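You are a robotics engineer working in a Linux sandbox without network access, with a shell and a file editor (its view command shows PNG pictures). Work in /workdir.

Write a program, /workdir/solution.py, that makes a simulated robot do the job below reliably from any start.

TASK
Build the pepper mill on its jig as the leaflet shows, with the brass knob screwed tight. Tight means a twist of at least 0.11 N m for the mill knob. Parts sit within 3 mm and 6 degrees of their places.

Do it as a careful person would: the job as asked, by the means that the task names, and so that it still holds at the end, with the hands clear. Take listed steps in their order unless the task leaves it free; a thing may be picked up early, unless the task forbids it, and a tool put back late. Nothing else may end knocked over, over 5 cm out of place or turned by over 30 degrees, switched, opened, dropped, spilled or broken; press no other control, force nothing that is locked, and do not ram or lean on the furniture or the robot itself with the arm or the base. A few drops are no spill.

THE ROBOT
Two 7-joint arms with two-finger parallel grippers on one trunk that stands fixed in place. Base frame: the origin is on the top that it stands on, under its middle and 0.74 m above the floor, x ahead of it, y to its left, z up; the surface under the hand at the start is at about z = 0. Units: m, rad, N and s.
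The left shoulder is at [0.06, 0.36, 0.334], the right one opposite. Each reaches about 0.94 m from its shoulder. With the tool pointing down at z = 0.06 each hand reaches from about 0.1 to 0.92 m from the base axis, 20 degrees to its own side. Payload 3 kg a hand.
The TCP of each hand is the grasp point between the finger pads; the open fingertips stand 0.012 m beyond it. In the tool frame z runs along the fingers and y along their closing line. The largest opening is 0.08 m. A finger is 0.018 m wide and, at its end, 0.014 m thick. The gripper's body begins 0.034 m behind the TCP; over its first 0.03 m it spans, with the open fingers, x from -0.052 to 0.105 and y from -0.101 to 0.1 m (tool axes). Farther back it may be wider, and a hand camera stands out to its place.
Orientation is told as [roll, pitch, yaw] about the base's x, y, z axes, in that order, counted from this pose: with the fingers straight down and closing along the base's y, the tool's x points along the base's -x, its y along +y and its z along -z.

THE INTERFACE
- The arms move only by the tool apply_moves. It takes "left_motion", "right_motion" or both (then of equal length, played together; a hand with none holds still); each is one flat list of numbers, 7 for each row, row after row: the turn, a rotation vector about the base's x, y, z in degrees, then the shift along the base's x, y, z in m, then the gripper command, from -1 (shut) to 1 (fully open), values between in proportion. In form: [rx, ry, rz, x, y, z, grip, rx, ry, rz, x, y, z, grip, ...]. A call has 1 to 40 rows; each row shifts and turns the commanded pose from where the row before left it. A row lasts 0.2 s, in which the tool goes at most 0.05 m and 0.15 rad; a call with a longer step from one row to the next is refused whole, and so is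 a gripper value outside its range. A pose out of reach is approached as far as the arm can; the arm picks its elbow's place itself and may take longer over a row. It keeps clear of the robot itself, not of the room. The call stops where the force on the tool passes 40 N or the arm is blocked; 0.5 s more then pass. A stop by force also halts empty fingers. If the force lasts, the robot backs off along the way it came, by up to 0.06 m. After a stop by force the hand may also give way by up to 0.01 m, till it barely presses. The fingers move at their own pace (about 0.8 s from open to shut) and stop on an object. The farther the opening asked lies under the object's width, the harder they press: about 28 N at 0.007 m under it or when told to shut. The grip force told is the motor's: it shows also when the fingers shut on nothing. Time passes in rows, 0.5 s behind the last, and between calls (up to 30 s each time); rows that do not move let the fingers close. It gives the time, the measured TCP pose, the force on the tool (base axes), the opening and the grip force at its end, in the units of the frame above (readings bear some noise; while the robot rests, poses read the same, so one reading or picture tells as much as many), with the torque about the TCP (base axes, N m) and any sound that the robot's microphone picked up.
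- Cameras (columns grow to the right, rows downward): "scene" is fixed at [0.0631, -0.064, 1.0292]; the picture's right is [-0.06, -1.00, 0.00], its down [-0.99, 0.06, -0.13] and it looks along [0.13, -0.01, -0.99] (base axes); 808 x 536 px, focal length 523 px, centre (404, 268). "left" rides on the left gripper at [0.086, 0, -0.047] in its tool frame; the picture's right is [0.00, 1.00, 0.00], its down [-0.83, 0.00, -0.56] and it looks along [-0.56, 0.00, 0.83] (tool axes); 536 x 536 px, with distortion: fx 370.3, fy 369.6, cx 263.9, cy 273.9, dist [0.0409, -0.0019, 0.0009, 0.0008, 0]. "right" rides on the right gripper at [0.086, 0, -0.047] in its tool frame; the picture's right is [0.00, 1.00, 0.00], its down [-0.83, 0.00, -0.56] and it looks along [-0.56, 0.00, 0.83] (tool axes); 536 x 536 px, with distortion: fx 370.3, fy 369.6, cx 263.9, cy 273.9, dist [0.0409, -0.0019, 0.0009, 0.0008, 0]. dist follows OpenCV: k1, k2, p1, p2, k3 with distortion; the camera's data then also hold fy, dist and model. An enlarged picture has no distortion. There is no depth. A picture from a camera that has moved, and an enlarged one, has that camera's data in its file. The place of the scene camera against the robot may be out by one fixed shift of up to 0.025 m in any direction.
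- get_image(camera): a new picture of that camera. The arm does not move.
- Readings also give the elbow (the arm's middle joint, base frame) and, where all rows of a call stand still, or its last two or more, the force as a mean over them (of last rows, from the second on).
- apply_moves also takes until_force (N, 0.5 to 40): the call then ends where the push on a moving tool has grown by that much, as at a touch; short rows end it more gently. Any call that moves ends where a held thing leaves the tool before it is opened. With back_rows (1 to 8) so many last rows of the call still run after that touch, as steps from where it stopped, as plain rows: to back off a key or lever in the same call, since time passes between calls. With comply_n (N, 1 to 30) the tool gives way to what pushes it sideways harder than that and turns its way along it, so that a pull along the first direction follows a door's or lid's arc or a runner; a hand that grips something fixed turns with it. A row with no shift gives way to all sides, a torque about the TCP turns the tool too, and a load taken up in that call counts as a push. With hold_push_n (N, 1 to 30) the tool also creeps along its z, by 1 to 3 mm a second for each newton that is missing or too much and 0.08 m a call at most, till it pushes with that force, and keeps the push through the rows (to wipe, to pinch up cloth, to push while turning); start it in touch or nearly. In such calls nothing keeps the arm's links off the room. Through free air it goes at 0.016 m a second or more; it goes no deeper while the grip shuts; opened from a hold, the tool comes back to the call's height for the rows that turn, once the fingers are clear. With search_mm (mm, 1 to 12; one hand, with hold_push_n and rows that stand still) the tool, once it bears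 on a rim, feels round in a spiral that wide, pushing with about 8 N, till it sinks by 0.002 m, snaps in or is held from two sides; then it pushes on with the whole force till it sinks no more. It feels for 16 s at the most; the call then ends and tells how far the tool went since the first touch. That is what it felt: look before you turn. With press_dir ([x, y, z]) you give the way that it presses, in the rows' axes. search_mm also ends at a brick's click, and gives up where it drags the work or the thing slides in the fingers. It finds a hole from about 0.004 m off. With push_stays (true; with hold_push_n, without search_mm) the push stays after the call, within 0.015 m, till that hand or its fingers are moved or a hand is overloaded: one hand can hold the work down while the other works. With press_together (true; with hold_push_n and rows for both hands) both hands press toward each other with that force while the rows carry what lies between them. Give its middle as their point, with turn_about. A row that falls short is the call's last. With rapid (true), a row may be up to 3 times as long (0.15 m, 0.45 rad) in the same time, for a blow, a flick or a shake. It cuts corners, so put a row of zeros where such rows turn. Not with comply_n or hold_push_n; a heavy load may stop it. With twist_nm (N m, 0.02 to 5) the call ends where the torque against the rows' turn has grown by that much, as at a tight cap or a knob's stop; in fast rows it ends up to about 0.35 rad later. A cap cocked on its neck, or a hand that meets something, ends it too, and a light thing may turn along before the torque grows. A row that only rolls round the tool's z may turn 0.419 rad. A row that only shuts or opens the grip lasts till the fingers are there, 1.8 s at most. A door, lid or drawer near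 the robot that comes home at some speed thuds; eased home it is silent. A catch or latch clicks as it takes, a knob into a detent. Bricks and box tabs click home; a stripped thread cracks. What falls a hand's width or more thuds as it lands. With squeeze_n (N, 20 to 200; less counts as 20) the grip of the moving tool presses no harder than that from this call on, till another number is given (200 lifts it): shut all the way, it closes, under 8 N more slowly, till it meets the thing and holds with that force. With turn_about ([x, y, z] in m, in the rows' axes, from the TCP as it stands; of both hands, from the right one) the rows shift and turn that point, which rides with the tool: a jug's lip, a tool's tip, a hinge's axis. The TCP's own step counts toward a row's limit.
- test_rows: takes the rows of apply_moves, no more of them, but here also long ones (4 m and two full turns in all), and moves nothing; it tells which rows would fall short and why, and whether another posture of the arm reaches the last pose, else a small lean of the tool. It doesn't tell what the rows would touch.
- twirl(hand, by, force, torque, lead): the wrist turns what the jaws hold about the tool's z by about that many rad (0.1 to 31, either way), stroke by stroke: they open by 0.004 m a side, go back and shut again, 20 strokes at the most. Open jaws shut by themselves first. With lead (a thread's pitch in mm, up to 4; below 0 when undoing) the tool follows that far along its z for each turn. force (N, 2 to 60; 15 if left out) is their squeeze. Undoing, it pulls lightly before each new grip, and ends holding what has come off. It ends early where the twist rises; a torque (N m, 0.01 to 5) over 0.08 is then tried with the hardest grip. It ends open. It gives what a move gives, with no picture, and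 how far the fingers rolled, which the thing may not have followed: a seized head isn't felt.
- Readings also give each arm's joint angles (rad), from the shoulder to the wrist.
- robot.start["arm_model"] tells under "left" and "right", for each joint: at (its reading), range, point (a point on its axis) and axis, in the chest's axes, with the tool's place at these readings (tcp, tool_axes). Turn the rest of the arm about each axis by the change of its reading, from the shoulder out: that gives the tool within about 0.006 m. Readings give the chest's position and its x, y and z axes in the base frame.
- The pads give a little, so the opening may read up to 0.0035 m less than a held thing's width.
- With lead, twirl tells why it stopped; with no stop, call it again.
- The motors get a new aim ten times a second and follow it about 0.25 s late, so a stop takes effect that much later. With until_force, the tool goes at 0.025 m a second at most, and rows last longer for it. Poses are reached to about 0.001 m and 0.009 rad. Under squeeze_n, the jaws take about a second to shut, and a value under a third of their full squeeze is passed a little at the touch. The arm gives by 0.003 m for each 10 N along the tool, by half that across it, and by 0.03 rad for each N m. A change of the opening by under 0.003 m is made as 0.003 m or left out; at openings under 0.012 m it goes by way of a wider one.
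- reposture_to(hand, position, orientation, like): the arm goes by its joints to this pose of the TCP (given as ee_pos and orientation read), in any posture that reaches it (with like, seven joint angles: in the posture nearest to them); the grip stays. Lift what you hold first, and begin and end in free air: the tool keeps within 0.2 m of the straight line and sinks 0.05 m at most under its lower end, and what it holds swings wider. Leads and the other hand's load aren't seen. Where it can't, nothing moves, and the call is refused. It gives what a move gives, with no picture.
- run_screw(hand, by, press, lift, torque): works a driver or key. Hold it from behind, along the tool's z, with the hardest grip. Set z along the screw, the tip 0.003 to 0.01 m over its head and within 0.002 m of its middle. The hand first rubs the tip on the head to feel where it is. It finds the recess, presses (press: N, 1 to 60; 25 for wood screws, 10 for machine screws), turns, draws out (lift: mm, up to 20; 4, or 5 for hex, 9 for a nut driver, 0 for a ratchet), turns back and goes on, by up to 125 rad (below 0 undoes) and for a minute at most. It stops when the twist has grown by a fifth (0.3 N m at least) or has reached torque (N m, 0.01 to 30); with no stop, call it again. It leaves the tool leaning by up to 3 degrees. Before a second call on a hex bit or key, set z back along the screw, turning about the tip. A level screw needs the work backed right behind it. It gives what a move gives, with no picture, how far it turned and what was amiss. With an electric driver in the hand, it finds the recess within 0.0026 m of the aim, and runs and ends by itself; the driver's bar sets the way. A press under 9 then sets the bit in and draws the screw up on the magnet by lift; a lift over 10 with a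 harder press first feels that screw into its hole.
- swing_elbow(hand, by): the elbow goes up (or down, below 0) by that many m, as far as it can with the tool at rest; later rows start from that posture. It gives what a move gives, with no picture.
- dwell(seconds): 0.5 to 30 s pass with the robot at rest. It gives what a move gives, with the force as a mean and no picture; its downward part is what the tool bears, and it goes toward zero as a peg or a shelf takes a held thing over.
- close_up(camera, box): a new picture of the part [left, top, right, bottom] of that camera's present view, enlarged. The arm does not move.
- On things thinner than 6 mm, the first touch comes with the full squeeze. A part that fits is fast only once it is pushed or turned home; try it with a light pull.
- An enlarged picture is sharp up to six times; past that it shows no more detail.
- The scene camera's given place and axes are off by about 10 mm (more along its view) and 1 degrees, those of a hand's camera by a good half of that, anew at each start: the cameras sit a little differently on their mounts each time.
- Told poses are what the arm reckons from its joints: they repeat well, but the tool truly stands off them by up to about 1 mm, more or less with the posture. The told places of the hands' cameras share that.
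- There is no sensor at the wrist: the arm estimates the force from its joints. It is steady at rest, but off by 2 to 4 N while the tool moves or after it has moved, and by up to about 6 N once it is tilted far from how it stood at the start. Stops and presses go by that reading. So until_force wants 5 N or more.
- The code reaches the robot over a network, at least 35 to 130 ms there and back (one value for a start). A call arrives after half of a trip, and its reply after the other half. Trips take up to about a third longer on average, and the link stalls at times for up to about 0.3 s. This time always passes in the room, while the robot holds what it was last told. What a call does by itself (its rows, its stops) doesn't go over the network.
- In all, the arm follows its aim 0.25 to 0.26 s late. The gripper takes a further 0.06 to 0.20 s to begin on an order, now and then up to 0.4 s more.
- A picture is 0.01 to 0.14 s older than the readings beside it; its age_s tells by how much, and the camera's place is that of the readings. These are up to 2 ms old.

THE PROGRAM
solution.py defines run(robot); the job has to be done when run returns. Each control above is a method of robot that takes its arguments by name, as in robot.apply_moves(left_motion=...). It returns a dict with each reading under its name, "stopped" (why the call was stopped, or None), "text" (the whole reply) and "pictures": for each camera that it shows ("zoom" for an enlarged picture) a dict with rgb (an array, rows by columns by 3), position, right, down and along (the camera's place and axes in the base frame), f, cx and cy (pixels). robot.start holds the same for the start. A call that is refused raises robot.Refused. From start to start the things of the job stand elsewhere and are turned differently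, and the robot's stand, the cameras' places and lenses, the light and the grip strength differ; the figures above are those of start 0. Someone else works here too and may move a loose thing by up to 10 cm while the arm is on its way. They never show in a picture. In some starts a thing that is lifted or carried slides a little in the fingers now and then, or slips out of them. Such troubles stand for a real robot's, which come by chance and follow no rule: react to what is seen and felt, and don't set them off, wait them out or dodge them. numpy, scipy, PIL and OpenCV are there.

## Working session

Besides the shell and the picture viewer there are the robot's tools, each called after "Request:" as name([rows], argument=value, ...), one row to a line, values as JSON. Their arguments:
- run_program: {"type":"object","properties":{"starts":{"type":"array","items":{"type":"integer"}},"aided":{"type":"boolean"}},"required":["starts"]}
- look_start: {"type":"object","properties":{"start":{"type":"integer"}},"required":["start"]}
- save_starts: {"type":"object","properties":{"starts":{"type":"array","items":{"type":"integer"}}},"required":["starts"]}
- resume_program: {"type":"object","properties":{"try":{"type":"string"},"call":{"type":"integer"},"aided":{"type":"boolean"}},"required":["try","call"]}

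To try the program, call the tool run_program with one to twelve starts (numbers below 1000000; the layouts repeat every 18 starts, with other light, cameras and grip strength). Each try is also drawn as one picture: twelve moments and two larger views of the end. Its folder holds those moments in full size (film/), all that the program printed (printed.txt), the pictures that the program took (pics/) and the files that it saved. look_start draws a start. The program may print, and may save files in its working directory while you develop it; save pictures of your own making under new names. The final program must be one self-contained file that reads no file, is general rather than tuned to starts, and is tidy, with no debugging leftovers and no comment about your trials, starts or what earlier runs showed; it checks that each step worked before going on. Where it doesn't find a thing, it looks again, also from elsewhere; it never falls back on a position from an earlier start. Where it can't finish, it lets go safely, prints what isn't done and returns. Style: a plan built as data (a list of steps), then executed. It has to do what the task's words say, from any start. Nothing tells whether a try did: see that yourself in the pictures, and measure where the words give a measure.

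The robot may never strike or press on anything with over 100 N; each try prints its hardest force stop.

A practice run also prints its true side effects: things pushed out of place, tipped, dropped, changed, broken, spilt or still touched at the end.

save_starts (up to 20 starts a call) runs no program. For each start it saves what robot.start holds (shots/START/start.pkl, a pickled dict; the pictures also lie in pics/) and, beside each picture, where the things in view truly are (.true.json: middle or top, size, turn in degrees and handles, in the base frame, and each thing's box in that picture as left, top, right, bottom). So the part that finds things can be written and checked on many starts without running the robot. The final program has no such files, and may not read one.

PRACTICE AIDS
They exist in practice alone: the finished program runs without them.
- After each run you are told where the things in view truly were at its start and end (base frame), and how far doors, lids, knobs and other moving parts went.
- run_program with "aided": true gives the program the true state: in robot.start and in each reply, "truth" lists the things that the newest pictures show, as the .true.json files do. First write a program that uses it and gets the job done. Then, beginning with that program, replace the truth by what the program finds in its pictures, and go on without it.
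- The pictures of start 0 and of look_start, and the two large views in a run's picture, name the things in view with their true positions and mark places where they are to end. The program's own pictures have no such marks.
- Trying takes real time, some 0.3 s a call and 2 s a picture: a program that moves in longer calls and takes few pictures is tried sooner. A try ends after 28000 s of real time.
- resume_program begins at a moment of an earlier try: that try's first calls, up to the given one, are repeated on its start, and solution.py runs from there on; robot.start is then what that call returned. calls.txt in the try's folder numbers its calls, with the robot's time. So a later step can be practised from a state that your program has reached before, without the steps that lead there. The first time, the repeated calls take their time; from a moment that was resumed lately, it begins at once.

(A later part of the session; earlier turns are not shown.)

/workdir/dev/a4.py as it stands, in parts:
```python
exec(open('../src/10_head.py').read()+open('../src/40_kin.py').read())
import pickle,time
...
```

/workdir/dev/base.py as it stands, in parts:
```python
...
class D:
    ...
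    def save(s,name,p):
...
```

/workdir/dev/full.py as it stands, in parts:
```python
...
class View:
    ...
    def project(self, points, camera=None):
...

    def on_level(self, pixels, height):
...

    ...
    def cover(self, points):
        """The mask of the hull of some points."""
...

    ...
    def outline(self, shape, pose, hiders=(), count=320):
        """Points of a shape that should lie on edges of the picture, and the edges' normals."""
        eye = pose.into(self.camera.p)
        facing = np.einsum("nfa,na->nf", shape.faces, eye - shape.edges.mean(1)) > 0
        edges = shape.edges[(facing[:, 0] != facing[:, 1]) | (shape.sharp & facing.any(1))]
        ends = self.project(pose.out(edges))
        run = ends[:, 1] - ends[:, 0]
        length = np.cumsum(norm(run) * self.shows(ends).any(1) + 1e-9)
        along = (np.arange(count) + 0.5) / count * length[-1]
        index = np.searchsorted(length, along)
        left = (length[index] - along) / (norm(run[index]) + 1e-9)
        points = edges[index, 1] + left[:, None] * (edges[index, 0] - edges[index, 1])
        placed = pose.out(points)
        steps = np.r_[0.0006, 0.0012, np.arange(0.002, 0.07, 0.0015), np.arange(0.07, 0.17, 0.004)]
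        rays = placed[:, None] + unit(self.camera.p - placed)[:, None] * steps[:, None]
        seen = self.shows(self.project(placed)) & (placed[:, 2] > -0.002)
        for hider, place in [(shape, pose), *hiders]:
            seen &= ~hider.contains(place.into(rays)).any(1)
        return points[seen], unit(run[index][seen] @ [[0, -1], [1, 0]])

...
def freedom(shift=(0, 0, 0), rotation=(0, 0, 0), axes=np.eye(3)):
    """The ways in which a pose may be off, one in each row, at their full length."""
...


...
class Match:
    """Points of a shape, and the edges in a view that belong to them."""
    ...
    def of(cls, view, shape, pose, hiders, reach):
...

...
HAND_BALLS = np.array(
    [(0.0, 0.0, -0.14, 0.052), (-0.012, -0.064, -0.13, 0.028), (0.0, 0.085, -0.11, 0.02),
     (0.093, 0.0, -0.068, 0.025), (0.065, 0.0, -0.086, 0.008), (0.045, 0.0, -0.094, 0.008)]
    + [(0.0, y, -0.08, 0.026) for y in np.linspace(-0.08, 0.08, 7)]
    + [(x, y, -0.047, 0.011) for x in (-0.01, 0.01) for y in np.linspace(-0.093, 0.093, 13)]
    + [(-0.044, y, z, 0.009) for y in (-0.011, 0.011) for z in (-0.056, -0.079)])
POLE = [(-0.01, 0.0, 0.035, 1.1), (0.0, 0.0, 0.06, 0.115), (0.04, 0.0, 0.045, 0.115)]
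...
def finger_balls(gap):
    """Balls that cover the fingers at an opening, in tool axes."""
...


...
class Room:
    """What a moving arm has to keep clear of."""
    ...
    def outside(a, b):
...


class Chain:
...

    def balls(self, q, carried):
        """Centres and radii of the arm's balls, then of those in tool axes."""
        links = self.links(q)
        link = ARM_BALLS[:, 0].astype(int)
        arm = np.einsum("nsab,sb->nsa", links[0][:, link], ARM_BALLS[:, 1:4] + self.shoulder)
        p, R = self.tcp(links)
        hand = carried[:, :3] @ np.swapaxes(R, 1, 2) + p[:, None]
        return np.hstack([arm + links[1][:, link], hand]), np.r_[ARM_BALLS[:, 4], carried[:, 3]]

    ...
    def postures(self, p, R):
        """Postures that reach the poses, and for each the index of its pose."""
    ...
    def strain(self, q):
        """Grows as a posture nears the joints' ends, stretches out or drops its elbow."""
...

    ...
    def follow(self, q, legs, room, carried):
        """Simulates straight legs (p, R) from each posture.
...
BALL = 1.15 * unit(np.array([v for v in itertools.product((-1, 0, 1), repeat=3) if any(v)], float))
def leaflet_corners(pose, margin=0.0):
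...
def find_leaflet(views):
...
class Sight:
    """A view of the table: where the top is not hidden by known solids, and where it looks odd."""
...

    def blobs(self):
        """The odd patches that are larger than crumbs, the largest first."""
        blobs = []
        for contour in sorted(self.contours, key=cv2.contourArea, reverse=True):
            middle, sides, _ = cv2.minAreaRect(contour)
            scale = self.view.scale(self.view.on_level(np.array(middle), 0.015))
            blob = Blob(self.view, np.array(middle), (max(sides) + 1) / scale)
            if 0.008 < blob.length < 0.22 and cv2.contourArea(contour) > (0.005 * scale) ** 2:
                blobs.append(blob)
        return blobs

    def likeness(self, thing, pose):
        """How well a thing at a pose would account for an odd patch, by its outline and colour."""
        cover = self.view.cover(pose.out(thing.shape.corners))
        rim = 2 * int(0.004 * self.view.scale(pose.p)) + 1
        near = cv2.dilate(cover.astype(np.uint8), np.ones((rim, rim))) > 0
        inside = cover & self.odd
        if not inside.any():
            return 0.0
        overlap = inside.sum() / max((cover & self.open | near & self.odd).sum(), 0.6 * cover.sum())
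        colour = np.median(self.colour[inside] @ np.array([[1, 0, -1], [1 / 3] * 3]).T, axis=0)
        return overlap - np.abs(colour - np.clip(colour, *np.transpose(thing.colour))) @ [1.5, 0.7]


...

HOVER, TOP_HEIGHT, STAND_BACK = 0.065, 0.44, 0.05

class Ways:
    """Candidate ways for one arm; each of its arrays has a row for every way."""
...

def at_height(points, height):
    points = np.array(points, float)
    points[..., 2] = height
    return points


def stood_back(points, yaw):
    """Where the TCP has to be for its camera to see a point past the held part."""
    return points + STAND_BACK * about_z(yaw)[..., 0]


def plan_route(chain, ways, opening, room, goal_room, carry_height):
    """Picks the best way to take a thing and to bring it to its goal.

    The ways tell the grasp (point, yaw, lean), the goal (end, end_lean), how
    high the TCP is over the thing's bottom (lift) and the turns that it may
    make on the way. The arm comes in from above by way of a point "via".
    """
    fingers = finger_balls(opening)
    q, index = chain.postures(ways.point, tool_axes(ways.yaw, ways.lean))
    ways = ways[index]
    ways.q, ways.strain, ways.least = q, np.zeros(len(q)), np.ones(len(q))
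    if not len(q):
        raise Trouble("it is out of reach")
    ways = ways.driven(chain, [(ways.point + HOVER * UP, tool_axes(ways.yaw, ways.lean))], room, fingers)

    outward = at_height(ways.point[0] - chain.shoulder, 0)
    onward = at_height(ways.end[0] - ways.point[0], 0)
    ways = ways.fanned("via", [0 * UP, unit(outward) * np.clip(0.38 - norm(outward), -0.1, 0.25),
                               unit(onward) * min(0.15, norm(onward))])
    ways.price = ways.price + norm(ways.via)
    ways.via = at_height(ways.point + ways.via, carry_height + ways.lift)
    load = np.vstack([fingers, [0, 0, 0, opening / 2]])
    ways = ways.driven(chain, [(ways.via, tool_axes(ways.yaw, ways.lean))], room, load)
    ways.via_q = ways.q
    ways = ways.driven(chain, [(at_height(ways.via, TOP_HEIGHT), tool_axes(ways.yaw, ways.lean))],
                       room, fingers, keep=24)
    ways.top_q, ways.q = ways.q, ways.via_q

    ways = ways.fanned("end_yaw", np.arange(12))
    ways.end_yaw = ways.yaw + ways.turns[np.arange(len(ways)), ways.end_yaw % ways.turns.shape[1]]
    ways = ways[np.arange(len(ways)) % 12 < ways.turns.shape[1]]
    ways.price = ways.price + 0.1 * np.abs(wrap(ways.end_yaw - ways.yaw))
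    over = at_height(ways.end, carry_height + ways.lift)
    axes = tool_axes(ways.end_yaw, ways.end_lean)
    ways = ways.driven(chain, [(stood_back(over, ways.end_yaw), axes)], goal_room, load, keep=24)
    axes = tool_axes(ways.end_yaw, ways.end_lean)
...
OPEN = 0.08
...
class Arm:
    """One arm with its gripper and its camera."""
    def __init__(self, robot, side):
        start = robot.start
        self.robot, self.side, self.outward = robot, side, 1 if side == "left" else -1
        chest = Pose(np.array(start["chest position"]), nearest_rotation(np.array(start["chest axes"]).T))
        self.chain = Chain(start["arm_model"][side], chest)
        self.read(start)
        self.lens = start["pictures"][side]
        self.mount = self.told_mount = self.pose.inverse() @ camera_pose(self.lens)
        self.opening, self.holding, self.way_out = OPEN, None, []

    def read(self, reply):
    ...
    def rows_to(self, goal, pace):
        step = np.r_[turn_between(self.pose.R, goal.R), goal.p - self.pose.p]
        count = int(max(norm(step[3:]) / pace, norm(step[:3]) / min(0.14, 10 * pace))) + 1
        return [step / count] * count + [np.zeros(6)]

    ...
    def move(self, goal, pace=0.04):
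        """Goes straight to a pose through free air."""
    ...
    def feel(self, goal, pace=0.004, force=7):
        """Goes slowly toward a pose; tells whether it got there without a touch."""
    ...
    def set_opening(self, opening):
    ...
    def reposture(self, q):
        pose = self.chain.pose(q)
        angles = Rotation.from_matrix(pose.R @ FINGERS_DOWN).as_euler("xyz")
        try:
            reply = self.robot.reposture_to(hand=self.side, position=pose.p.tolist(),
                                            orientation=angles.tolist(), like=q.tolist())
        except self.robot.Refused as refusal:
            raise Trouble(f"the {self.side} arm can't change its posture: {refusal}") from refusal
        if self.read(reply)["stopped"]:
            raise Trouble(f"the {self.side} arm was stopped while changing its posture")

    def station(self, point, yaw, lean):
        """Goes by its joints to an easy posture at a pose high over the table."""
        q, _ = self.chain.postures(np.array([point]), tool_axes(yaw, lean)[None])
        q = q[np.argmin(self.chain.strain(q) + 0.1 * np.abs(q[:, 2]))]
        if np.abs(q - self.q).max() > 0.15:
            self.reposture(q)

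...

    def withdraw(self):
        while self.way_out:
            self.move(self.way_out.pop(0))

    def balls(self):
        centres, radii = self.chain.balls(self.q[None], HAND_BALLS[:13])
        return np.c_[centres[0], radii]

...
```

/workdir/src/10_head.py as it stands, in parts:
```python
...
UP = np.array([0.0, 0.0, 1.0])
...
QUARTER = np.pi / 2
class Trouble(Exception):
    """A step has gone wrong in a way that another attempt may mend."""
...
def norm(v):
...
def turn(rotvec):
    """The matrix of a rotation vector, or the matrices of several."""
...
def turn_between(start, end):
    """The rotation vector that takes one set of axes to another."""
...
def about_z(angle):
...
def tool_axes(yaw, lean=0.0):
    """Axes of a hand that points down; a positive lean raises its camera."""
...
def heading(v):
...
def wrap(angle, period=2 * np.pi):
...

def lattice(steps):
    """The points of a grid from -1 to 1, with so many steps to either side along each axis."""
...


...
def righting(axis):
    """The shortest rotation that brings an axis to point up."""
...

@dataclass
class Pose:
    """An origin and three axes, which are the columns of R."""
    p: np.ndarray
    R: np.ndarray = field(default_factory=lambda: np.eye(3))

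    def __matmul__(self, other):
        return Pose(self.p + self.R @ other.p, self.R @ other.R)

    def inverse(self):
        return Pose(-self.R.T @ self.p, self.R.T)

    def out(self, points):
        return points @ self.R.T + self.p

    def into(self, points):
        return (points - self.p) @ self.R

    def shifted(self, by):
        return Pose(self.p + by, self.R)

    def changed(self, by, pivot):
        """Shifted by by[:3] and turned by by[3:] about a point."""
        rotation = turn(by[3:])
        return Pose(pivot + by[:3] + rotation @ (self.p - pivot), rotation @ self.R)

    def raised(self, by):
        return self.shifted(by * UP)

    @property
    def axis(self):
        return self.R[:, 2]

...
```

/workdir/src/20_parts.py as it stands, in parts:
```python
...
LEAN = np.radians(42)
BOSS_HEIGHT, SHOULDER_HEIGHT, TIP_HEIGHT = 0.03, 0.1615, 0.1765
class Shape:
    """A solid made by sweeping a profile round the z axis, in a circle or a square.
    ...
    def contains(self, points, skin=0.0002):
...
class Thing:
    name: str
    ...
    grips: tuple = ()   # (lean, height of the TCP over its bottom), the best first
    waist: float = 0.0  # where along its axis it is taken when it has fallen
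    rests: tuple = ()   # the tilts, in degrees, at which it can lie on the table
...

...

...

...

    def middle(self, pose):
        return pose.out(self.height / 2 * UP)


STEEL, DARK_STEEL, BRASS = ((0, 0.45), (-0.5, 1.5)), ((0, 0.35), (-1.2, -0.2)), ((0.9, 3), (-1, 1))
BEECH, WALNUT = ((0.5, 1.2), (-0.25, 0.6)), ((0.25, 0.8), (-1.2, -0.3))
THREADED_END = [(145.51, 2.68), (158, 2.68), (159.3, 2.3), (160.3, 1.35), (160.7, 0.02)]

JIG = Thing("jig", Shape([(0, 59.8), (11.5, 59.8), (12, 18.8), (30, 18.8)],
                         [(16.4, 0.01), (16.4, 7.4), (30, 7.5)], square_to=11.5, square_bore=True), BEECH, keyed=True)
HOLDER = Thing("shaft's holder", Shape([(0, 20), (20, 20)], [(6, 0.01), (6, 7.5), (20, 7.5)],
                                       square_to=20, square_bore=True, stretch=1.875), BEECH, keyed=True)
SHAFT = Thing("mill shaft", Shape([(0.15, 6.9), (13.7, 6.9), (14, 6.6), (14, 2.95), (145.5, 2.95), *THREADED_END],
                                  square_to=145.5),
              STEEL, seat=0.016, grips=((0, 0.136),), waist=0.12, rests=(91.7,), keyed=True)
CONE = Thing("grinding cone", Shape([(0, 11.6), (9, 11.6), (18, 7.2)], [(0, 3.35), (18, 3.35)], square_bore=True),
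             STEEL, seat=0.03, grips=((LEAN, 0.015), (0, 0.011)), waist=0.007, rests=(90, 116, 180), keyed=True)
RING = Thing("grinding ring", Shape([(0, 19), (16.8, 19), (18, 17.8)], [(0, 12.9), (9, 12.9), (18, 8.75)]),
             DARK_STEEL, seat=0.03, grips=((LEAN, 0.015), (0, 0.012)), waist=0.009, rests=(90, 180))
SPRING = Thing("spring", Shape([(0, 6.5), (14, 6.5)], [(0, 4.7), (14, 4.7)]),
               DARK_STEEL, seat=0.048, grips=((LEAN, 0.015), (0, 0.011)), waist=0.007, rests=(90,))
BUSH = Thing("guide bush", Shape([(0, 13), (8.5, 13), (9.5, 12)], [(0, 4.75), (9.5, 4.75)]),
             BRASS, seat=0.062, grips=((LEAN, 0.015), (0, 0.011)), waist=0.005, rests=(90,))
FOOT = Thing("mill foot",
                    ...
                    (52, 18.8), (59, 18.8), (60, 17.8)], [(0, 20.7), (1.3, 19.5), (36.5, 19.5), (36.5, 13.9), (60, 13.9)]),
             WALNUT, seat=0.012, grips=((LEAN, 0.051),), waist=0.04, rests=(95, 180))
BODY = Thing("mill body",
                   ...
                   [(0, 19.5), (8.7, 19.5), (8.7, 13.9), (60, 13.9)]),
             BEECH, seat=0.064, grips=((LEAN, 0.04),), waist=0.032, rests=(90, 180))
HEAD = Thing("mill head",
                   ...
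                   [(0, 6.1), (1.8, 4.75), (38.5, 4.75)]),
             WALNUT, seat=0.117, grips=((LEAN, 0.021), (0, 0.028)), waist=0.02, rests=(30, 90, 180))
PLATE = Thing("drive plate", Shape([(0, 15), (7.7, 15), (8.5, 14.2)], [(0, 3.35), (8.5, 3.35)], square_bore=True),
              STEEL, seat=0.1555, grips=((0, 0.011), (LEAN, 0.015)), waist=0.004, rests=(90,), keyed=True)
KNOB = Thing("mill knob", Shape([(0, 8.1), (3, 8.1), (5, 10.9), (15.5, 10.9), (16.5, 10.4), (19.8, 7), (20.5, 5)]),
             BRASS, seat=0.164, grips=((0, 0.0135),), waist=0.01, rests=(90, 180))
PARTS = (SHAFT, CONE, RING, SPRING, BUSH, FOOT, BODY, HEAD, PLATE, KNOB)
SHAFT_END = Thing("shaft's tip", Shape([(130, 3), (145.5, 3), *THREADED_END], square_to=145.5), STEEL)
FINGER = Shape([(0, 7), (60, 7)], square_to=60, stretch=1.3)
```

View /tmp/m.png

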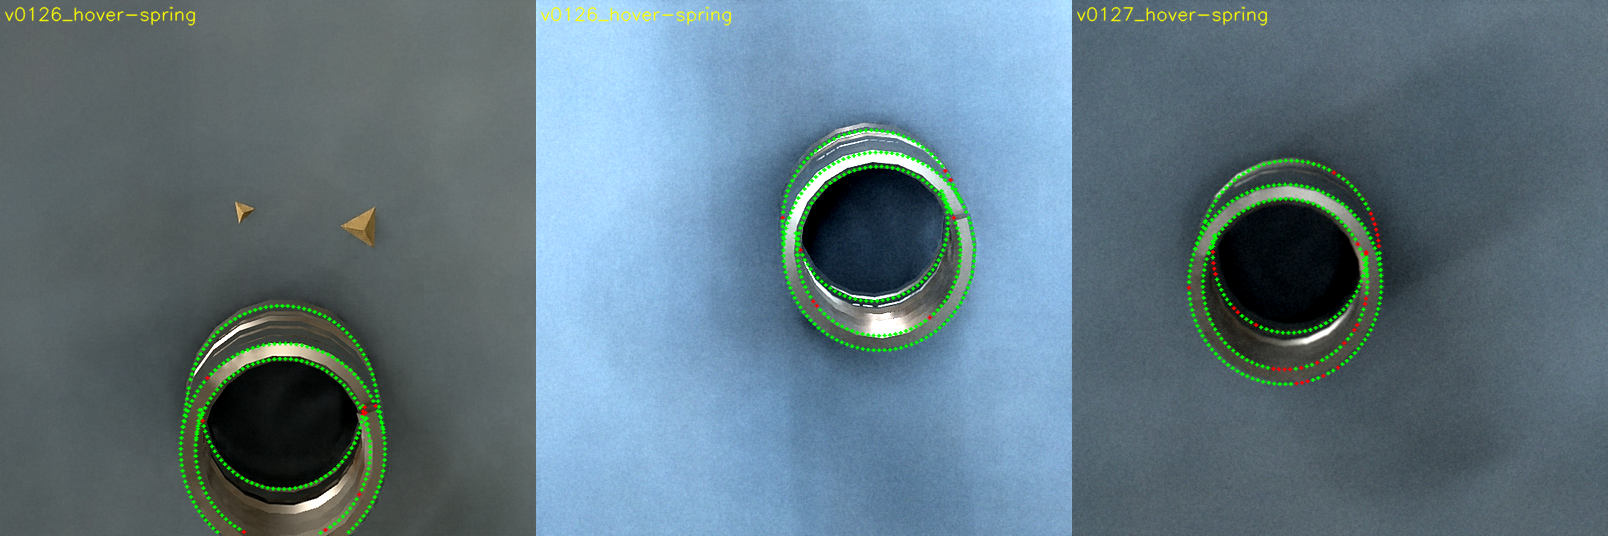

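```bash
cd /workdir && python3 - <<'E'
s=open('src/20_parts.py').read()
s=s.replace('Shape([(0, 6.5), (14, 6.5)], [(0, 4.7), (14, 4.7)])','Shape([(2, 6.2), (13, 6.2)], [(2, 5.3), (13, 5.3)])')
for a,b in (("waist=0.007, rests=(90, 116","waist=0.013, rests=(90, 116"),("waist=0.009","waist=0.014"),("waist=0.007, rests=(90,)","waist=0.014, rests=(90,)"),("waist=0.005","waist=0.013"),
            ("waist=0.004,","waist=0.013,"),("waist=0.04,","waist=0.042,"),("waist=0.032","waist=0.036"),("waist=0.02,","waist=0.026,"),("waist=0.01,","waist=0.014,")):
    assert a in s,a; s=s.replace(a,b)
s=s.replace("waist: float = 0.0  # where along its axis it is taken when it has fallen","hold: float = 0.0   # how far from its bottom it is taken to be stood up after a fall").replace("waist=","hold=")
s=s.replace('''    def middle(self, pose):
        return pose.out(self.height / 2 * UP)
''','''    def middle(self, pose):
        return pose.out(self.height / 2 * UP)

    def hull(self, pose):
        return pose.out(self.shape.corners[:len(self.shape.outside), ::3].reshape(-1, 3))

    def resting(self, tilt, yaw):
        """Its pose on the table at a tilt toward a heading, with its middle over the origin."""
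        pose = Pose(np.zeros(3), about_z(yaw) @ turn([0.0, tilt, 0.0]))
        return pose.shifted(-at_height(self.middle(pose), self.hull(pose)[:, 2].min() if tilt else 0))
''')
s=s.replace("FINGER = Shape([(0, 7), (60, 7)], square_to=60, stretch=1.3)",'''FINGER = Thing("finger", Shape([(0, 7), (60, 7)], square_to=60, stretch=1.3), DARK_STEEL)''')
open('src/20_parts.py','w').write(s)

s=open('src/10_head.py').read()
s=s.replace('''def lattice''','''def at_height(points, height):
    points = np.array(points, float)
    points[..., 2] = height
    return points


def lattice''')
open('src/10_head.py','w').write(s)

s=open('src/30_view.py').read()
s=s.replace('''        for hider, place in [(shape, pose), *hiders]:
            seen &= ~hider.contains(place.into(rays)).any(1)''','''        seen &= ~shape.contains(pose.into(rays)).any(1)
        for hider, place in hiders:
            seen &= ~hider.shape.contains(place.into(rays)).any(1)''')
s+='''

def adjust_mount(matches, jig, told):
    """The camera's pose on its tool and the jig's pose that agree best with views of the jig."""
    def poses(x):
        return told @ Pose(x[:3], turn(x[3:6])), Pose(at_height(jig.p, 0) + x[6:9], about_z(x[9]) @ jig.R)

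    def misses(x):
        mount, place = poses(x)
        seen = [match.misses(place, match.view.tool @ mount) * match.weights
                / (0.00015 * match.view.scale(place.p) * np.sqrt(len(match.weights))) for match in matches]
        return np.concatenate(seen + [x / ([0.01] * 3 + [0.015] * 3 + [0.1, 0.1, 0.001, 1])])

    return poses(least_squares(misses, np.zeros(10), loss="soft_l1", x_scale="jac").x)
'''
open('src/30_view.py','w').write(s)

s=open('src/42_find.py').read()
a=s.index('    def blobs(self):'); b=s.index('    def likeness')
s=s[:a]+'''    def blobs(self):
        """The odd patches that are larger than crumbs: large ones first, those that are cut off last."""
        inner = cv2.erode(np.pad(self.open[1:-1, 1:-1], 1).astype(np.uint8), np.ones((3, 3)))
        blobs = []
        for contour in self.contours:
            middle, sides, _ = cv2.minAreaRect(contour)
            scale = self.view.scale(self.view.on_level(np.array(middle), 0.015))
            length, area = (max(sides) + 1) / scale, cv2.contourArea(contour) / scale ** 2
            if 0.009 < length < 0.23 and area > 0.005 ** 2:
                cut = inner[contour[:, 0, 1], contour[:, 0, 0]].mean() < 0.7
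                blobs.append(Blob(self.view, np.array(middle), length, area, cut))
        return sorted(blobs, key=lambda blob: (blob.cut, -blob.area))

    def has_stray(self, point, reach):
        """Whether anything thicker than a finger stands near a point."""
        width = int(0.014 * self.view.scale(point)) + 1
        rows, columns = np.nonzero(cv2.erode(self.odd.astype(np.uint8), np.ones((width, width))))
        return (norm(self.view.on_level(np.c_[columns, rows].astype(float), 0.0) - point) < reach).any()

'''+s[b:]
s=s.replace("self.view.cover(pose.out(thing.shape.corners))","self.view.cover(thing.hull(pose))")
s=s[:s.index('@dataclass\nclass Blob')]+'''@dataclass
class Blob:
    view: View
    pixel: np.ndarray
    length: float
    area: float
    cut: bool

    def point(self, height):
        return self.view.on_level(self.pixel, height)


def identify(sight, blob, things, fallen, depth=0.0):
    """The thing that accounts best for a blob: its score from 0 to 2, the thing and its pose."""
    best = 0.0, None, None
    for thing in things:
        if blob.length < (1.0 if blob.cut else 1.4) * thing.radius:
            continue
        for tilt in np.radians((0, *thing.rests) if thing in fallen else (0,)):
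            lying = abs(np.sin(tilt)) > 0.1
            yaws = np.arange(12) * np.pi / 6 if lying else (0, QUARTER) if thing is HOLDER else (0,)
            for yaw in yaws:
                guess = thing.resting(tilt, yaw)
                guess = guess.shifted(at_height(blob.point(thing.middle(guess)[2]), 0))
                span = norm(np.ptp(blob.view.project(thing.hull(guess)), axis=0)) / blob.view.scale(guess.p)
                slack = 0.004 + abs(blob.length - span / 1.3) / 2
                free = freedom((slack, slack, depth), (0, 0, 0.3 if lying else 0.8 * thing.keyed))
                pose, support = locate(sight.view, thing, guess, free, keep=1 if lying else 3)
                if support > max(best[0] - 1, 0.2):
                    best = max(best, (support + sight.likeness(thing, pose), thing, pose), key=lambda b: b[0])
    return best
'''
open('src/42_find.py','w').write(s)

s=open('src/45_route.py').read()
a=s.index('def at_height'); b=s.index('def plan_route')
s=s[:a]+'''def stood_back(points, yaw):
    """Where the TCP has to be for its camera to see a point past the held part."""
    return points + STAND_BACK * about_z(yaw)[..., 0]


def lowest_grip(lean):
    """The height of the TCP at which the fingertips just clear the table."""
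    return 0.011 * np.cos(lean) + 0.0102 * np.abs(np.sin(lean))


def is_upright(pose):
    return pose.tilt < 0.15


def grip_yaws(part, pose):
    """The headings of the hand at which its fingers close across a part's axis."""
    if abs(pose.axis[2]) < 0.98:
        return heading(pose.axis) + np.array([0, np.pi])
    return pose.yaw + np.arange(4) * QUARTER if part is SHAFT else np.arange(24) * np.pi / 12


def ways_to_mill(part, pose, jig):
    """The ways to bring an upright part to the mill.

    The shaft's tip must stay clear of the hand, so a part is let go where the
    hand can't follow it any further, and slides down the rest of the way.
    """
    rank, lean, lift, yaw = np.array([(rank, *grip, yaw) for rank, grip in enumerate(part.grips)
                                      for yaw in grip_yaws(part, pose)]).T
    turns = jig.yaw - pose.yaw + np.arange(4) * QUARTER if part.keyed else np.arange(12) * np.pi / 6
    height = np.maximum(part.seat + lift, TIP_HEIGHT - np.where(lean > 0, 0.09, 0.03))
    return Ways(price=1.5 * rank, point=pose.out(lift[:, None] * UP), yaw=yaw, lean=lean, end_lean=lean, lift=lift,
                end=at_height(np.tile(jig.p, (len(lift), 1)), height), turns=np.tile(turns, (len(lift), 1)))


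def ways_to_spot(part, pose, spot):
    """The ways to set a part down on a spot, the more upright the better."""
    hull, rows = part.hull(pose), []
    leans = np.radians([-20, -10, 0, 20, 42, 55, 68, 80])
    yaws = grip_yaws(part, pose)
    for yaw, lean, end_lean in itertools.product(yaws[::2] if pose.tilt > 3 else yaws, leans[:-2], leans):
        axes = tool_axes(yaw, lean)
        rotation = tool_axes(yaw, end_lean) @ axes.T
        tilt = np.arccos(np.clip((rotation @ pose.axis)[2], -1, 1))
        if is_upright(pose):
            along, price = part.grips[0][1], abs(lean) if end_lean == lean else None
        elif tilt < (0.04 if part is SHAFT else 0.28):
            along, price = part.hold, 8 * tilt
        elif pose.tilt > 2.2 and abs(tilt - QUARTER) < 0.28:
            along, price = part.height / 2, 8 * abs(tilt - QUARTER)
        else:
            along, price = part.height / 2, 8 + abs(lean) if end_lean == lean else None
        if price is None:
            continue
        point = pose.out(along * UP)
        near = np.abs((hull - point) @ axes[:, 0]) < 0.035
        point = point + axes[:, 2] * min(0.031 + ((hull - point) @ axes[:, 2])[near].min(initial=0), 0)
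        point[2] = max(point[2], lowest_grip(lean))
        lift = -((hull - point) @ rotation[2]).min()
        if lift > lowest_grip(end_lean) - 0.004:
            rows.append((price, yaw, lean, end_lean, max(lift, lowest_grip(end_lean)), *point))
    rows = np.array(rows).reshape(-1, 8)
    price, yaw, lean, end_lean, lift = rows[:, :5].T
    return Ways(price=price, point=rows[:, 5:], yaw=yaw, lean=lean, end_lean=end_lean, lift=lift,
                end=at_height(np.tile(spot, (len(rows), 1)), lift), turns=np.tile(np.arange(12) * np.pi / 6, (len(rows), 1)))


'''+s[b:]
s=s.replace("HOVER, TOP_HEIGHT, STAND_BACK = 0.065, 0.44, 0.05","HOVER, TOP_HEIGHT, STAND_BACK = 0.065, 0.44, 0.055")
open('src/45_route.py','w').write(s)

s=open('src/50_arm.py').read()
s=s.replace("self.opening, self.holding, self.way_out = OPEN, None, []","self.opening, self.holding, self.grasp, self.trail = OPEN, None, None, []\n        self.jig = self.other = None")
a=s.index('    def withdraw'); b=s.index('    def balls')
s=s[:a]+'''    def advance(self, goal, pace=0.04):
        """Moves on, and remembers the way back."""
        self.trail.append(self.pose)
        self.move(goal, pace)

    def retreat(self, depth=0, pace=0.04):
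        """Goes back along its trail till so many of its poses are left."""
        while len(self.trail) > depth:
            self.move(self.trail[-1], pace)
            self.trail.pop()

    def clearance(self, goals, room):
        legs = [(goal.p[None], goal.R[None]) for goal in goals]
        return self.chain.follow(self.q[None], legs, room, finger_balls(self.opening))[1][0]

    def fingers(self):
        return [(FINGER, self.pose @ Pose(np.array([0, side * (self.gap / 2 + 0.007), -0.049]), about_z(QUARTER)))
                for side in (-1, 1)]

    def solids(self):
        """Points around each piece of the arm that can show in a picture."""
        near = np.vstack([HAND_BALLS[6:], finger_balls(self.gap) * [1, 1, 1, 1.5]])
        centres, radii = self.chain.balls(self.q[None], near)
        return list(centres[0][:, None] + BALL * radii[:, None, None])

'''+s[b:]
open('src/50_arm.py','w').write(s)
E
cat > src/55_bench.py <<'E'


# --------------------------------------------------------------- the table

class Bench:
    """What is known of the things on the table."""

    def __init__(self, arms):
        self.arms, self.leaflet = arms, None
        self.places = {}     # the poses of the jig, the holder and the loose parts
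        self.scores = {}     # how well each was seen
        self.built = []      # the parts that sit in the mill
        self.fallen = set()  # the parts that may have tipped over
        feet = [at_height(arm.chain.shoulder, 0) for arm in arms]
        self.posts = POLE + [(*foot[:2], 0.075, 0.06) for foot in feet]
        self.blocks = [(Pose(foot - [0.06, 0, 0]), np.array([0.075, 0.1]), 0.015) for foot in feet]

    def missing(self, things):
        return [thing for thing in things if thing not in self.places and thing not in self.built]

    def seat(self, part, jig=None):
        jig = jig or self.places[JIG]
        return Pose(at_height(jig.p, part.seat), jig.R)

    def mill(self, jig=None):
        return [(part, self.seat(part, jig)) for part in self.built]

    def things(self, but=None):
        return [(thing, pose) for thing, pose in self.places.items() if thing is not but] + self.mill()

    def room(self, arm, but=None, mill=True):
        posts, blocks = list(self.posts), list(self.blocks)
        for thing, pose in self.things(but):
            if thing in (JIG, HOLDER):
                top, half = thing.shape.outside[1]
                blocks.append((pose, half * np.array([1, thing.shape.stretch]), top))
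            elif thing in self.built and not mill:
                continue
            elif abs(pose.axis[2]) > 0.9:
                posts.append((*thing.middle(pose)[:2], thing.radius, thing.hull(pose)[:, 2].max()))
            else:
                points = pose.out(np.linspace(0.1, 0.9, 2 + int(thing.height / 0.015))[:, None] * thing.height * UP)
                posts += [(x, y, thing.radius, z + thing.radius) for x, y, z in points]
        if mill:
            posts.append((*self.places[JIG].p[:2], 0.019, BOSS_HEIGHT))
        if SHAFT in self.missing(PARTS) and HOLDER in self.places:
            posts.append((*self.places[HOLDER].p[:2], 0.03, TIP_HEIGHT))
        return Room(posts, blocks, self.leaflet, arm.other.balls())

    def sight(self, view, smoothing=16):
        """A view with everything masked that is known to be there."""
        solids = [solid for arm in self.arms for solid in arm.solids()]
        solids += [np.vstack([(x, y, z) + BALL * (r, r, 0) for z in (0, top)]) for x, y, r, top in self.posts]
        solids += [pose.out((lattice((1, 1, 1)) + UP) * (*half, top / 2)) for pose, half, top in self.blocks]
        solids += [(thing.hull(pose)[:, None] + 0.003 * BALL).reshape(-1, 3) for thing, pose in self.things()]
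        return Sight(view, solids + [leaflet_corners(self.leaflet, 0.012)], smoothing)

    def scan(self, arm, view, things, depth=0.0):
        """Enlarges the odd patches of a view, one by one, till the things are found."""
        tried = []
        while self.missing(things):
            fresh = [blob for blob in self.sight(view).blobs()
                     if all(norm(blob.pixel - old.pixel) > 3 for old in tried)]
            if not fresh or len(tried) > 25:
                return
            blob = fresh[0]
            tried.append(blob)
            wanted = self.missing(things)
            if blob.length < min(thing.radius for thing in wanted):
                continue
            sight = self.sight(arm.look(blob.point(0.015), 0.6 * blob.length + 0.012), smoothing=60)
            rivals = [thing for thing in things if thing in wanted or self.scores.get(thing, 2) < 1.4]
            score, thing, pose = identify(sight, blob, rivals, self.fallen, depth)
            if score < SURE and not blob.cut and blob.length > 0.013 and set(wanted) - self.fallen:
                score, thing, pose = max((score, thing, pose), identify(sight, blob, wanted, wanted, depth),
                                         key=lambda found: found[0])
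            if score > (self.scores[thing] if thing in self.places else SURE):
                self.places[thing], self.scores[thing] = pose, score
                if thing is HOLDER:
                    self.find_shaft_in_holder(arm, depth)

    def find_shaft_in_holder(self, arm, depth):
        if not depth and self.missing([SHAFT]):
            guess = self.places[HOLDER].raised(HOLDER.shape.bore[0, 0])
            pose, support = locate(arm.look(SHAFT.middle(guess), 0.08), SHAFT, guess,
                                   freedom((0.003, 0.003, 0), (0.03, 0.03, 0)), self.things())
            if support > 0.42:
                self.places[SHAFT], self.scores[SHAFT] = guess, 2

    def free_spot(self, arm, part):
        """A place on the table that has much room around it and is handy for an arm."""
        spots = [0.36, 0.0, 0.005] + lattice((6, 20, 1))[1::3] * [0.12, 0.4, 0]
        room = self.room(arm, but=part)
        space = np.minimum(room.distance(spots), room.distance(spots + 0.05 * UP))
        handy = norm(spots - [0.38, 0.17 * arm.outward, 0])
        return at_height(spots[np.argmax(np.minimum(space, 0.12) - 0.15 * handy)], 0)
E
cat > src/60_job.py <<'E'


# ----------------------------------------------------------------- the job

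# Poses of the left hand for looking over the table: x, y, z, yaw, lean.
LOOKOUTS = ((0.34, 0.25, 0.52, 0.0, 0.44), (0.5, 0.42, 0.46, 0.4, 0.5), (0.3, 0.08, 0.46, -0.5, 0.5))

# Views of the jig for calibrating a camera: change of yaw, lean, distance.
CALIBRATION_VIEWS = ((0.0, 0.0, 0.3), (-1.2, 0.0, 0.19), (-0.6, LEAN, 0.19), (0.6, LEAN, 0.19), (1.2, 0.0, 0.19))

# Where a part is tried next when it doesn't go on: mm along and across the hand, and a turn.
NUDGES = ((0, 0, 0), (0, 0, 0), (1, 0, 0), (-1, 0, 0), (0, 0.8, 0.06), (0, -0.8, -0.06), (2, 0, 0), (-2, 0, 0),
          (0, 0, 0.14), (0, 0, -0.14), (3, 0, 0), (-3, 0, 0))

KNOB_TORQUE, KNOB_PITCH = 0.16, 0.8


def carry_height(part):
    return 0.08 if part is SHAFT else TIP_HEIGHT + 0.014


def grip_opening(part):
    return min(OPEN, 2 * part.radius + 0.014)


class Job:
    """The steps of the job."""

    def __init__(self, robot):
        self.robot = robot
        self.arms = left, right = Arm(robot, "left"), Arm(robot, "right")
        left.other, right.other = right, left
        self.bench = Bench(self.arms)
        self.stale, self.just_surveyed = True, False

    # ---- looking

    def raise_hands(self):
        for arm in self.arms:
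            arm.move(Pose(at_height(arm.pose.p, max(arm.pose.p[2], TOP_HEIGHT - 0.02)), arm.pose.R))
        for arm in self.arms:
            arm.park()

    def look_over_table(self, things, needed, depth=0.0):
        """Finds the leaflet and the things anew; looks from further places for those that are needed."""
        bench = self.bench
        for thing in things:
            bench.places.pop(thing, None)
        for index, (x, y, z, yaw, lean) in enumerate(LOOKOUTS):
            views = []
            for arm in sorted(self.arms, key=lambda arm: arm.outward * arm.pose.p[1]):
                if index and not bench.missing(needed):
                    return
                if index:
                    arm.other.park()
                arm.station([x, y * arm.outward, z], yaw * arm.outward, lean)
                if index:
                    bench.scan(arm, arm.look(), things, depth)
            if not index:
                views = [arm.look() for arm in self.arms]
                bench.leaflet, contrast = find_leaflet(views)
                if contrast < 0.4:
                    raise Trouble("the leaflet is not to be seen")
                for arm, view in zip(self.arms, views):
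                    bench.scan(arm, view, things, depth)

    def find_jig(self):
        self.look_over_table([JIG, HOLDER], [JIG, HOLDER], depth=0.025)
        if self.bench.missing([JIG]):
            raise Trouble("the jig is not to be seen")

    def calibrate(self, side):
        """Finds how a camera truly sits on its hand, from views of the jig."""
        arm = self.arms[side]
        jig = self.bench.places[JIG]
        jig, yaw = Pose(at_height(jig.p, 0), jig.R), heading(jig.p - arm.chain.shoulder) / 2
        arm.other.park()
        arm.station(at_height(jig.p, TOP_HEIGHT), yaw, 0.0)
        top, matches = arm.pose, []
        for change, lean, distance in ((0.0, 0.0, None), *CALIBRATION_VIEWS):
            boss = jig.out(BOSS_HEIGHT * UP)
            if distance:
                axes = tool_axes(yaw + change, lean)
                goal = Pose(boss - axes @ (arm.mount.p + distance * arm.mount.axis), axes)
                if arm.clearance([goal], self.bench.room(arm)) < 0.01:
                    continue
                arm.trail = [top]
                arm.move(goal)
            view = arm.look(boss, 0.035 if distance else 0.08)
            pose, support = locate(view, JIG, jig, freedom((0.03, 0.03, 0.025), (0, 0, 0.05)), keep=5)
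            if support > 0.45:
                matches.append(Match.of(view, JIG.shape, pose, (), 3))
                arm.mount, jig = adjust_mount(matches, jig, arm.told_mount)
        arm.retreat()
        views = [match.view for match in matches]
        for _ in range(2):
            for view in views:
                view.camera = view.tool @ arm.mount
            fits = [locate(view, JIG, jig, freedom((0.002, 0.002, 0.003), (0, 0, 0.02)), keep=1) for view in views]
            matches = [Match.of(view, JIG.shape, pose, (), 3) for view, (pose, _) in zip(views, fits)]
            arm.mount, jig = adjust_mount(matches, jig, arm.told_mount)
        if sum(support > 0.45 and norm((pose.p - jig.p)[:2]) < 0.0018 for pose, support in fits) < 4:
            arm.mount = arm.told_mount
            raise Trouble(f"the {arm.side} camera's views of the jig don't agree")
        arm.jig = self.bench.places[JIG] = Pose(at_height(jig.p, 0), jig.R)

    def find_parts(self, needed=PARTS):
        loose = [part for part in PARTS if part not in self.bench.built]
        holder = self.bench.places.get(HOLDER)
        self.look_over_table(loose + [HOLDER] * (SHAFT in loose), needed)
        if holder:
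            self.bench.places.setdefault(HOLDER, holder)
        self.stale, self.just_surveyed = False, True

    def check_surroundings(self, arm, point):
        if not self.just_surveyed and self.bench.sight(arm.look(), smoothing=30).has_stray(at_height(point, 0), 0.2):
            raise Trouble("something on the table has been moved")

    def find_below(self, arm, part):
        """Measures a part exactly from the hand that hovers over it."""
        guess, hiders = self.bench.places[part], self.bench.things(but=part) + arm.fingers()
        view = arm.look(part.middle(guess), 0.55 * part.size + 0.008)
        lying, sway = abs(guess.axis[2]) < 0.98, 0.04 * (part is SHAFT)
        free = freedom((0.007, 0.007, 0), (sway, sway, 0.3 * (part.keyed or lying)))
        pose, support = locate(view, part, guess, free, hiders)
        if support < 0.27 or self.bench.sight(view, smoothing=80, but=part).likeness(part, pose, hue=False) < 0.3:
            raise Trouble(f"the {part.name} is no longer where it was")
        self.bench.places[part] = pose
        return pose

    def find_in_hand(self, arm):
        """Measures how the held part sits in the fingers: as it was taken, slid down, or askew."""
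        part, guess = arm.holding, arm.pose @ arm.held
        if part is SHAFT:
            view = arm.look(guess.out(0.01 * UP), 0.022)
        else:
            view = arm.look(part.middle(guess), 0.55 * part.size + 0.006)
        across = arm.pose.R[:, 1]
        axes = np.c_[np.cross(across, UP), across, UP]
        tilt, spin = 0.001 / max(norm(arm.held.p), 0.03), 0.04 * part.keyed
        slips = [freedom((0.001, 0.001, 0.001), (tilt / 2, tilt, spin), axes),
                 freedom((0.001, 0.001, 0.012), (tilt / 2, tilt, spin), axes),
                 freedom((0.005, 0.001, 0.012), (tilt, 6 * tilt, 3 * spin), axes)]
        fits = [locate(view, part, guess, free, arm.fingers(), pivot=arm.pose.p)
                for free in slips[:1 if part is SPRING else None]]
        pose, support = fits[np.argmax([support - 0.08 * rank for rank, (_, support) in enumerate(fits)])]
        if support < 0.22:
            raise Trouble(f"the {part.name} is not to be seen in the fingers")
        arm.held = arm.pose.inverse() @ pose

    def find_entry(self, arm, part):
        """Where a part has to go in: the jig's socket, or the shaft's tip."""
        hiders = [(part, arm.pose @ arm.held)]
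        if part is SHAFT:
            view = arm.look(arm.jig.out(BOSS_HEIGHT * UP), 0.028)
            pose, support = locate(view, JIG, arm.jig, freedom((0.003, 0.003, 0)), hiders)
        else:
            view = arm.look(arm.jig.out((TIP_HEIGHT - 0.007) * UP), 0.018)
            hiders += [(thing, pose) for thing, pose in self.bench.mill(arm.jig) if thing is not SHAFT]
            pose, support = locate(view, SHAFT_END, self.bench.seat(SHAFT, arm.jig),
                                   freedom((0.01, 0.01, 0), (0, 0, 0.05)), hiders)
        if support < 0.3:
            raise Trouble(f"the place for the {part.name} is not to be seen")
        return pose.p

    def is_seated(self, arm, part, poses):
        """Looks at a part's seat from two poses; the parallax tells how high the part is."""
        seat, places, slopes = self.bench.seat(part, arm.jig), [], []
        for pose in poses:
            arm.move(pose, pace=0.025)
            middle = seat.out(0.007 * UP) if part is SHAFT else part.middle(seat)
            view = arm.look(middle, 0.02 if part is SHAFT else 0.55 * part.size + 0.006)
            hiders = [(JIG, arm.jig), *self.bench.mill(arm.jig), *arm.fingers()]
            place, support = locate(view, part, seat, freedom((0.004, 0.004, 0), (0, 0, 0.1 * part.keyed)), hiders)
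            if support < 0.25:
                return False
            ray = middle - view.camera.p
            places.append(place.p - seat.p)
            slopes.append(at_height(ray / ray[2], 0))
        parallax = slopes[0] - slopes[1]
        height = (places[1] - places[0]) @ parallax / (parallax @ parallax)
        return abs(height) < (0.008 if part is SPRING else 0.003) and norm(places[0] + height * slopes[0]) < 0.003

    # ---- handling

    def best_route(self, part, ways_for, to_mill):
        routes = []
        for arm in self.arms:
            parked = arm.other.parked_balls()
            room, goal_room = (self.bench.room(arm, part, mill) for mill in (True, not to_mill))
            room.other_arm = goal_room.other_arm = parked
            try:
                ways = ways_for(arm)
                routes.append((plan_route(arm.chain, ways, grip_opening(part), room, goal_room, carry_height(part)), arm))
            except Trouble:
                continue
        return min(routes, key=lambda route: route[0].cost, default=(None, None))

    def take(self, arm, part, way):
        """Grips a part and lifts it to the way's via point."""
        before, axes = self.bench.places[part], tool_axes(way.yaw, way.lean)
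        grip, via = Pose(way.point, axes), Pose(way.via, axes)
        arm.other.park()
        arm.reposture(way.top_q)
        self.check_surroundings(arm, way.point)
        arm.opening = grip_opening(part)
        if arm.clearance([via, grip.raised(HOVER), grip], self.bench.room(arm, part)) < -0.003:
            raise Trouble(f"the {arm.side} arm is in no posture to take the {part.name}")
        arm.advance(via)
        arm.advance(grip.raised(HOVER))
        pose = self.find_below(arm, part)
        self.check_surroundings(arm, way.point)
        if part is SHAFT or abs(pose.axis[2]) < 0.98:
            grip = pose @ before.inverse() @ grip
        else:
            grip = grip.shifted(pose.p - before.p)
        arm.move(grip.raised(HOVER))
        arm.trail.append(arm.pose)
        if not any(arm.feel(grip) or arm.pose.p[2] < grip.p[2] + 0.003 for _ in range(2)):
            raise Trouble(f"the hand met something on its way down to the {part.name}")
        arm.grasp, arm.held = arm.pose, arm.pose.inverse() @ pose
        arm.held.p[1] -= part.middle(arm.held)[1]
        arm.set_opening(0.0)
        if not 0.003 < arm.gap < 2 * part.radius + 0.003:
            arm.set_opening(grip_opening(part))
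            raise Trouble(f"the fingers missed the {part.name}")
        arm.holding = part
        del self.bench.places[part]
        arm.retreat(depth=1, pace=0.03)

    def shift_part(self, part):
        """Sets a part down on a free spot, turning it toward upright on the way."""
        pose = self.bench.places[part]
        way, arm = self.best_route(part, lambda arm: ways_to_spot(part, pose, self.bench.free_spot(arm, part)), False)
        if arm is None:
            raise Trouble(f"neither hand can get at the {part.name}")
        self.take(arm, part, way)
        self.bench.fallen.add(part)
        self.stale = True
        end = Pose(way.end, tool_axes(way.end_yaw, way.end_lean))
        over = at_height(way.end, carry_height(part) + way.lift)
        arm.advance(Pose(stood_back(over, way.end_yaw), end.R))
        arm.advance(Pose(over, end.R))
        arm.set_down(end, grip_opening(part))
        arm.leave()

    def lower(self, arm, axes, place, depth, enough):
        """Lowers the held part at a place, trying around it till its bottom is low enough."""
        def goal(nudge, height):
            along, across, twist = nudge
            turned = about_z(twist) @ axes
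            side = turned[:, 1]
            bottom = at_height(place, height) + 0.001 * (along * np.cross(side, UP) + across * side)
            return Pose(bottom - turned @ arm.held.p, turned)

        for attempt, nudge in enumerate(NUDGES):
            if attempt == 1:
                self.find_in_hand(arm)
            bottom = (arm.pose @ arm.held).p[2]
            if bottom < enough:
                return
            if attempt:
                arm.move(arm.pose.raised(0.004), pace=0.004)
                arm.move(goal(nudge, bottom + 0.004), pace=0.004)
            arm.feel(goal(nudge, depth), pace=0.003)
        if (arm.pose @ arm.held).p[2] > enough:
            raise Trouble(f"the {arm.holding.name} doesn't go on")

    def thread(self, arm, part, way):
        """Brings the held part over the mill and down to its seat, or as near as the hand can follow."""
        axes = tool_axes(way.end_yaw, way.end_lean)
        over = at_height(way.end, carry_height(part) + way.lift)
        arm.advance(Pose(stood_back(over, way.end_yaw), axes))
        self.find_in_hand(arm)
        entry = self.find_entry(arm, part)
        pose = arm.pose @ arm.held
        if pose.tilt > 0.3:
            raise Trouble(f"the {part.name} is askew in the fingers")
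        twist = wrap(arm.jig.yaw - pose.yaw, QUARTER) if part.keyed else 0.0
        axes = about_z(twist) @ righting(pose.axis) @ arm.pose.R
        start = Pose(at_height(entry, carry_height(part)) - axes @ arm.held.p, axes)
        if start.p[2] > arm.pose.p[2] + 0.002:
            arm.advance(Pose(at_height(arm.pose.p, start.p[2]), arm.pose.R))
        arm.advance(start, pace=0.02)
        arm.trail.append(arm.pose)
        if part is SHAFT:
            self.lower(arm, axes, entry, part.seat - 0.001, part.seat + 0.003)
        elif part is KNOB:
            self.lower(arm, axes, entry, part.seat, TIP_HEIGHT - 0.004)
        else:
            end = max(part.seat - 0.001, way.end[2] + (axes @ arm.held.p)[2])
            if end < SHOULDER_HEIGHT - 0.01:
                self.lower(arm, axes, entry, SHOULDER_HEIGHT - 0.008, SHOULDER_HEIGHT - 0.004)
                entry = arm.jig.p + np.clip((entry - arm.jig.p) / 2, -0.001, 0.001)
            self.lower(arm, axes, entry, end, end + 0.0035)

    def screw_down(self, arm):
        """Turns the knob till its twist has risen to the torque that holds it tight."""
        arm.holding, arm.opening = None, grip_opening(KNOB)
        for _ in range(6):
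            reply = arm.read(self.robot.twirl(hand=arm.side, by=31, force=15, torque=KNOB_TORQUE, lead=KNOB_PITCH))
            if "rose to the torque" in (reply["stopped"] or ""):
                return
        raise Trouble("the knob doesn't get tight")

    def fit(self, part):
        """Takes a part from the table and fits it to the mill."""
        bench, arm = self.bench, None
        for _ in range(5):
            if self.stale or bench.missing([part]):
                self.find_parts([part])
            if bench.missing([part]):
                raise Trouble(f"the {part.name} is not to be seen")
            pose = bench.places[part]
            if is_upright(pose):
                way, arm = self.best_route(part, lambda arm: ways_to_mill(part, pose, arm.jig), True)
            if arm:
                break
            self.shift_part(part)
        else:
            raise Trouble(f"the {part.name} can't be brought to a handy place")
        self.take(arm, part, way)
        self.thread(arm, part, way)
        if part is KNOB:
            self.screw_down(arm)
        arm.holding = None
        arm.set_opening(min(OPEN, grip_opening(part) + 0.02))
        over = Pose(at_height(arm.pose.p, arm.trail[-1].p[2] + 0.015), arm.pose.R)
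        arm.trail = [Pose(at_height(over.p, TOP_HEIGHT), over.R), over]
        aside = Pose(stood_back(over.p, way.end_yaw), over.R)
        seated = self.is_seated(arm, part, [over, aside])
        arm.trail.pop()
        arm.leave()
        if not seated:
            raise Trouble(f"the {part.name} is not seen in its seat")
        bench.built.append(part)
        self.just_surveyed = False

    def clear_hands(self):
        for arm in self.arms:
            arm.park()

    def recover(self):
        """Puts back what a hand still holds, and takes the hands up and out of the way."""
        self.stale = True
        for arm in self.arms:
            for _ in range(3):
                try:
                    if arm.holding:
                        arm.retreat(depth=1, pace=0.02)
                        arm.advance(arm.grasp.raised(HOVER))
                        arm.set_down(arm.grasp, grip_opening(arm.holding))
                    arm.retreat(pace=0.025)
                    arm.set_opening(OPEN)
                    break
                except Trouble as trouble:
                    print(f"While drawing back: {trouble}.")
E
cat > src/70_plan.py <<'E'


# ---------------------------------------------------------------- the plan

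@dataclass(frozen=True)
class Step:
    words: str
    action: str
    arguments: tuple = ()
    attempts: int = 3


PLAN = [
    Step("raise the hands", "raise_hands"),
    Step("find the jig", "find_jig"),
    Step("calibrate the left camera", "calibrate", (0,)),
    Step("calibrate the right camera", "calibrate", (1,)),
    Step("find the parts", "find_parts"),
    *(Step(f"fit the {part.name}", "fit", (part,), attempts=6) for part in PARTS),
    Step("take the hands clear", "clear_hands"),
]


def carry_out(job, step):
    """Tries a step till it has worked; tells whether it has."""
    for _ in range(step.attempts):
        try:
            getattr(job, step.action)(*step.arguments)
            return True
        except (Trouble, job.robot.Refused) as trouble:
            print(f"Trying to {step.words}: {trouble}.")
            job.bench.fallen.update(part for part in step.arguments if part in PARTS)
            job.recover()
    return False


def run(robot):
    job = Job(robot)
    for index, step in enumerate(PLAN):
        if not carry_out(job, step):
            print("Not done: " + "; ".join(left.words for left in PLAN[index:]) + ".")
            return
    print("The pepper mill is built, and its knob is tight.")
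E
python3 - <<'E'
s=open('/workdir/src/50_arm.py').read()
s=s.replace("self.opening, self.holding, self.grasp, self.trail = OPEN, None, None, []\n        self.jig = self.other = None",
"""self.opening, self.trail = OPEN, []
        self.holding = self.held = self.grasp = None  # a part, its pose in the tool, where it was taken
        self.jig = self.other = None
        self.rest = self.posture_at([0.33, 0.55 * self.outward, 0.55], 0.5 * self.outward, 0.0)""")
a=s.index('    def station'); b=s.index('    def advance')
s=s[:a]+'''    def posture_at(self, point, yaw, lean):
        q, _ = self.chain.postures(np.array([point]), tool_axes(yaw, lean)[None])
        if not len(q):
            raise Trouble(f"a place is out of the {self.side} arm's reach")
        return q[np.argmin(self.chain.strain(q) + 0.1 * np.abs(q[:, 2]))]

    def station(self, point, yaw, lean):
        """Goes by its joints to an easy posture at a pose high over the table."""
        self.reposture(self.posture_at(point, yaw, lean))

    def park(self):
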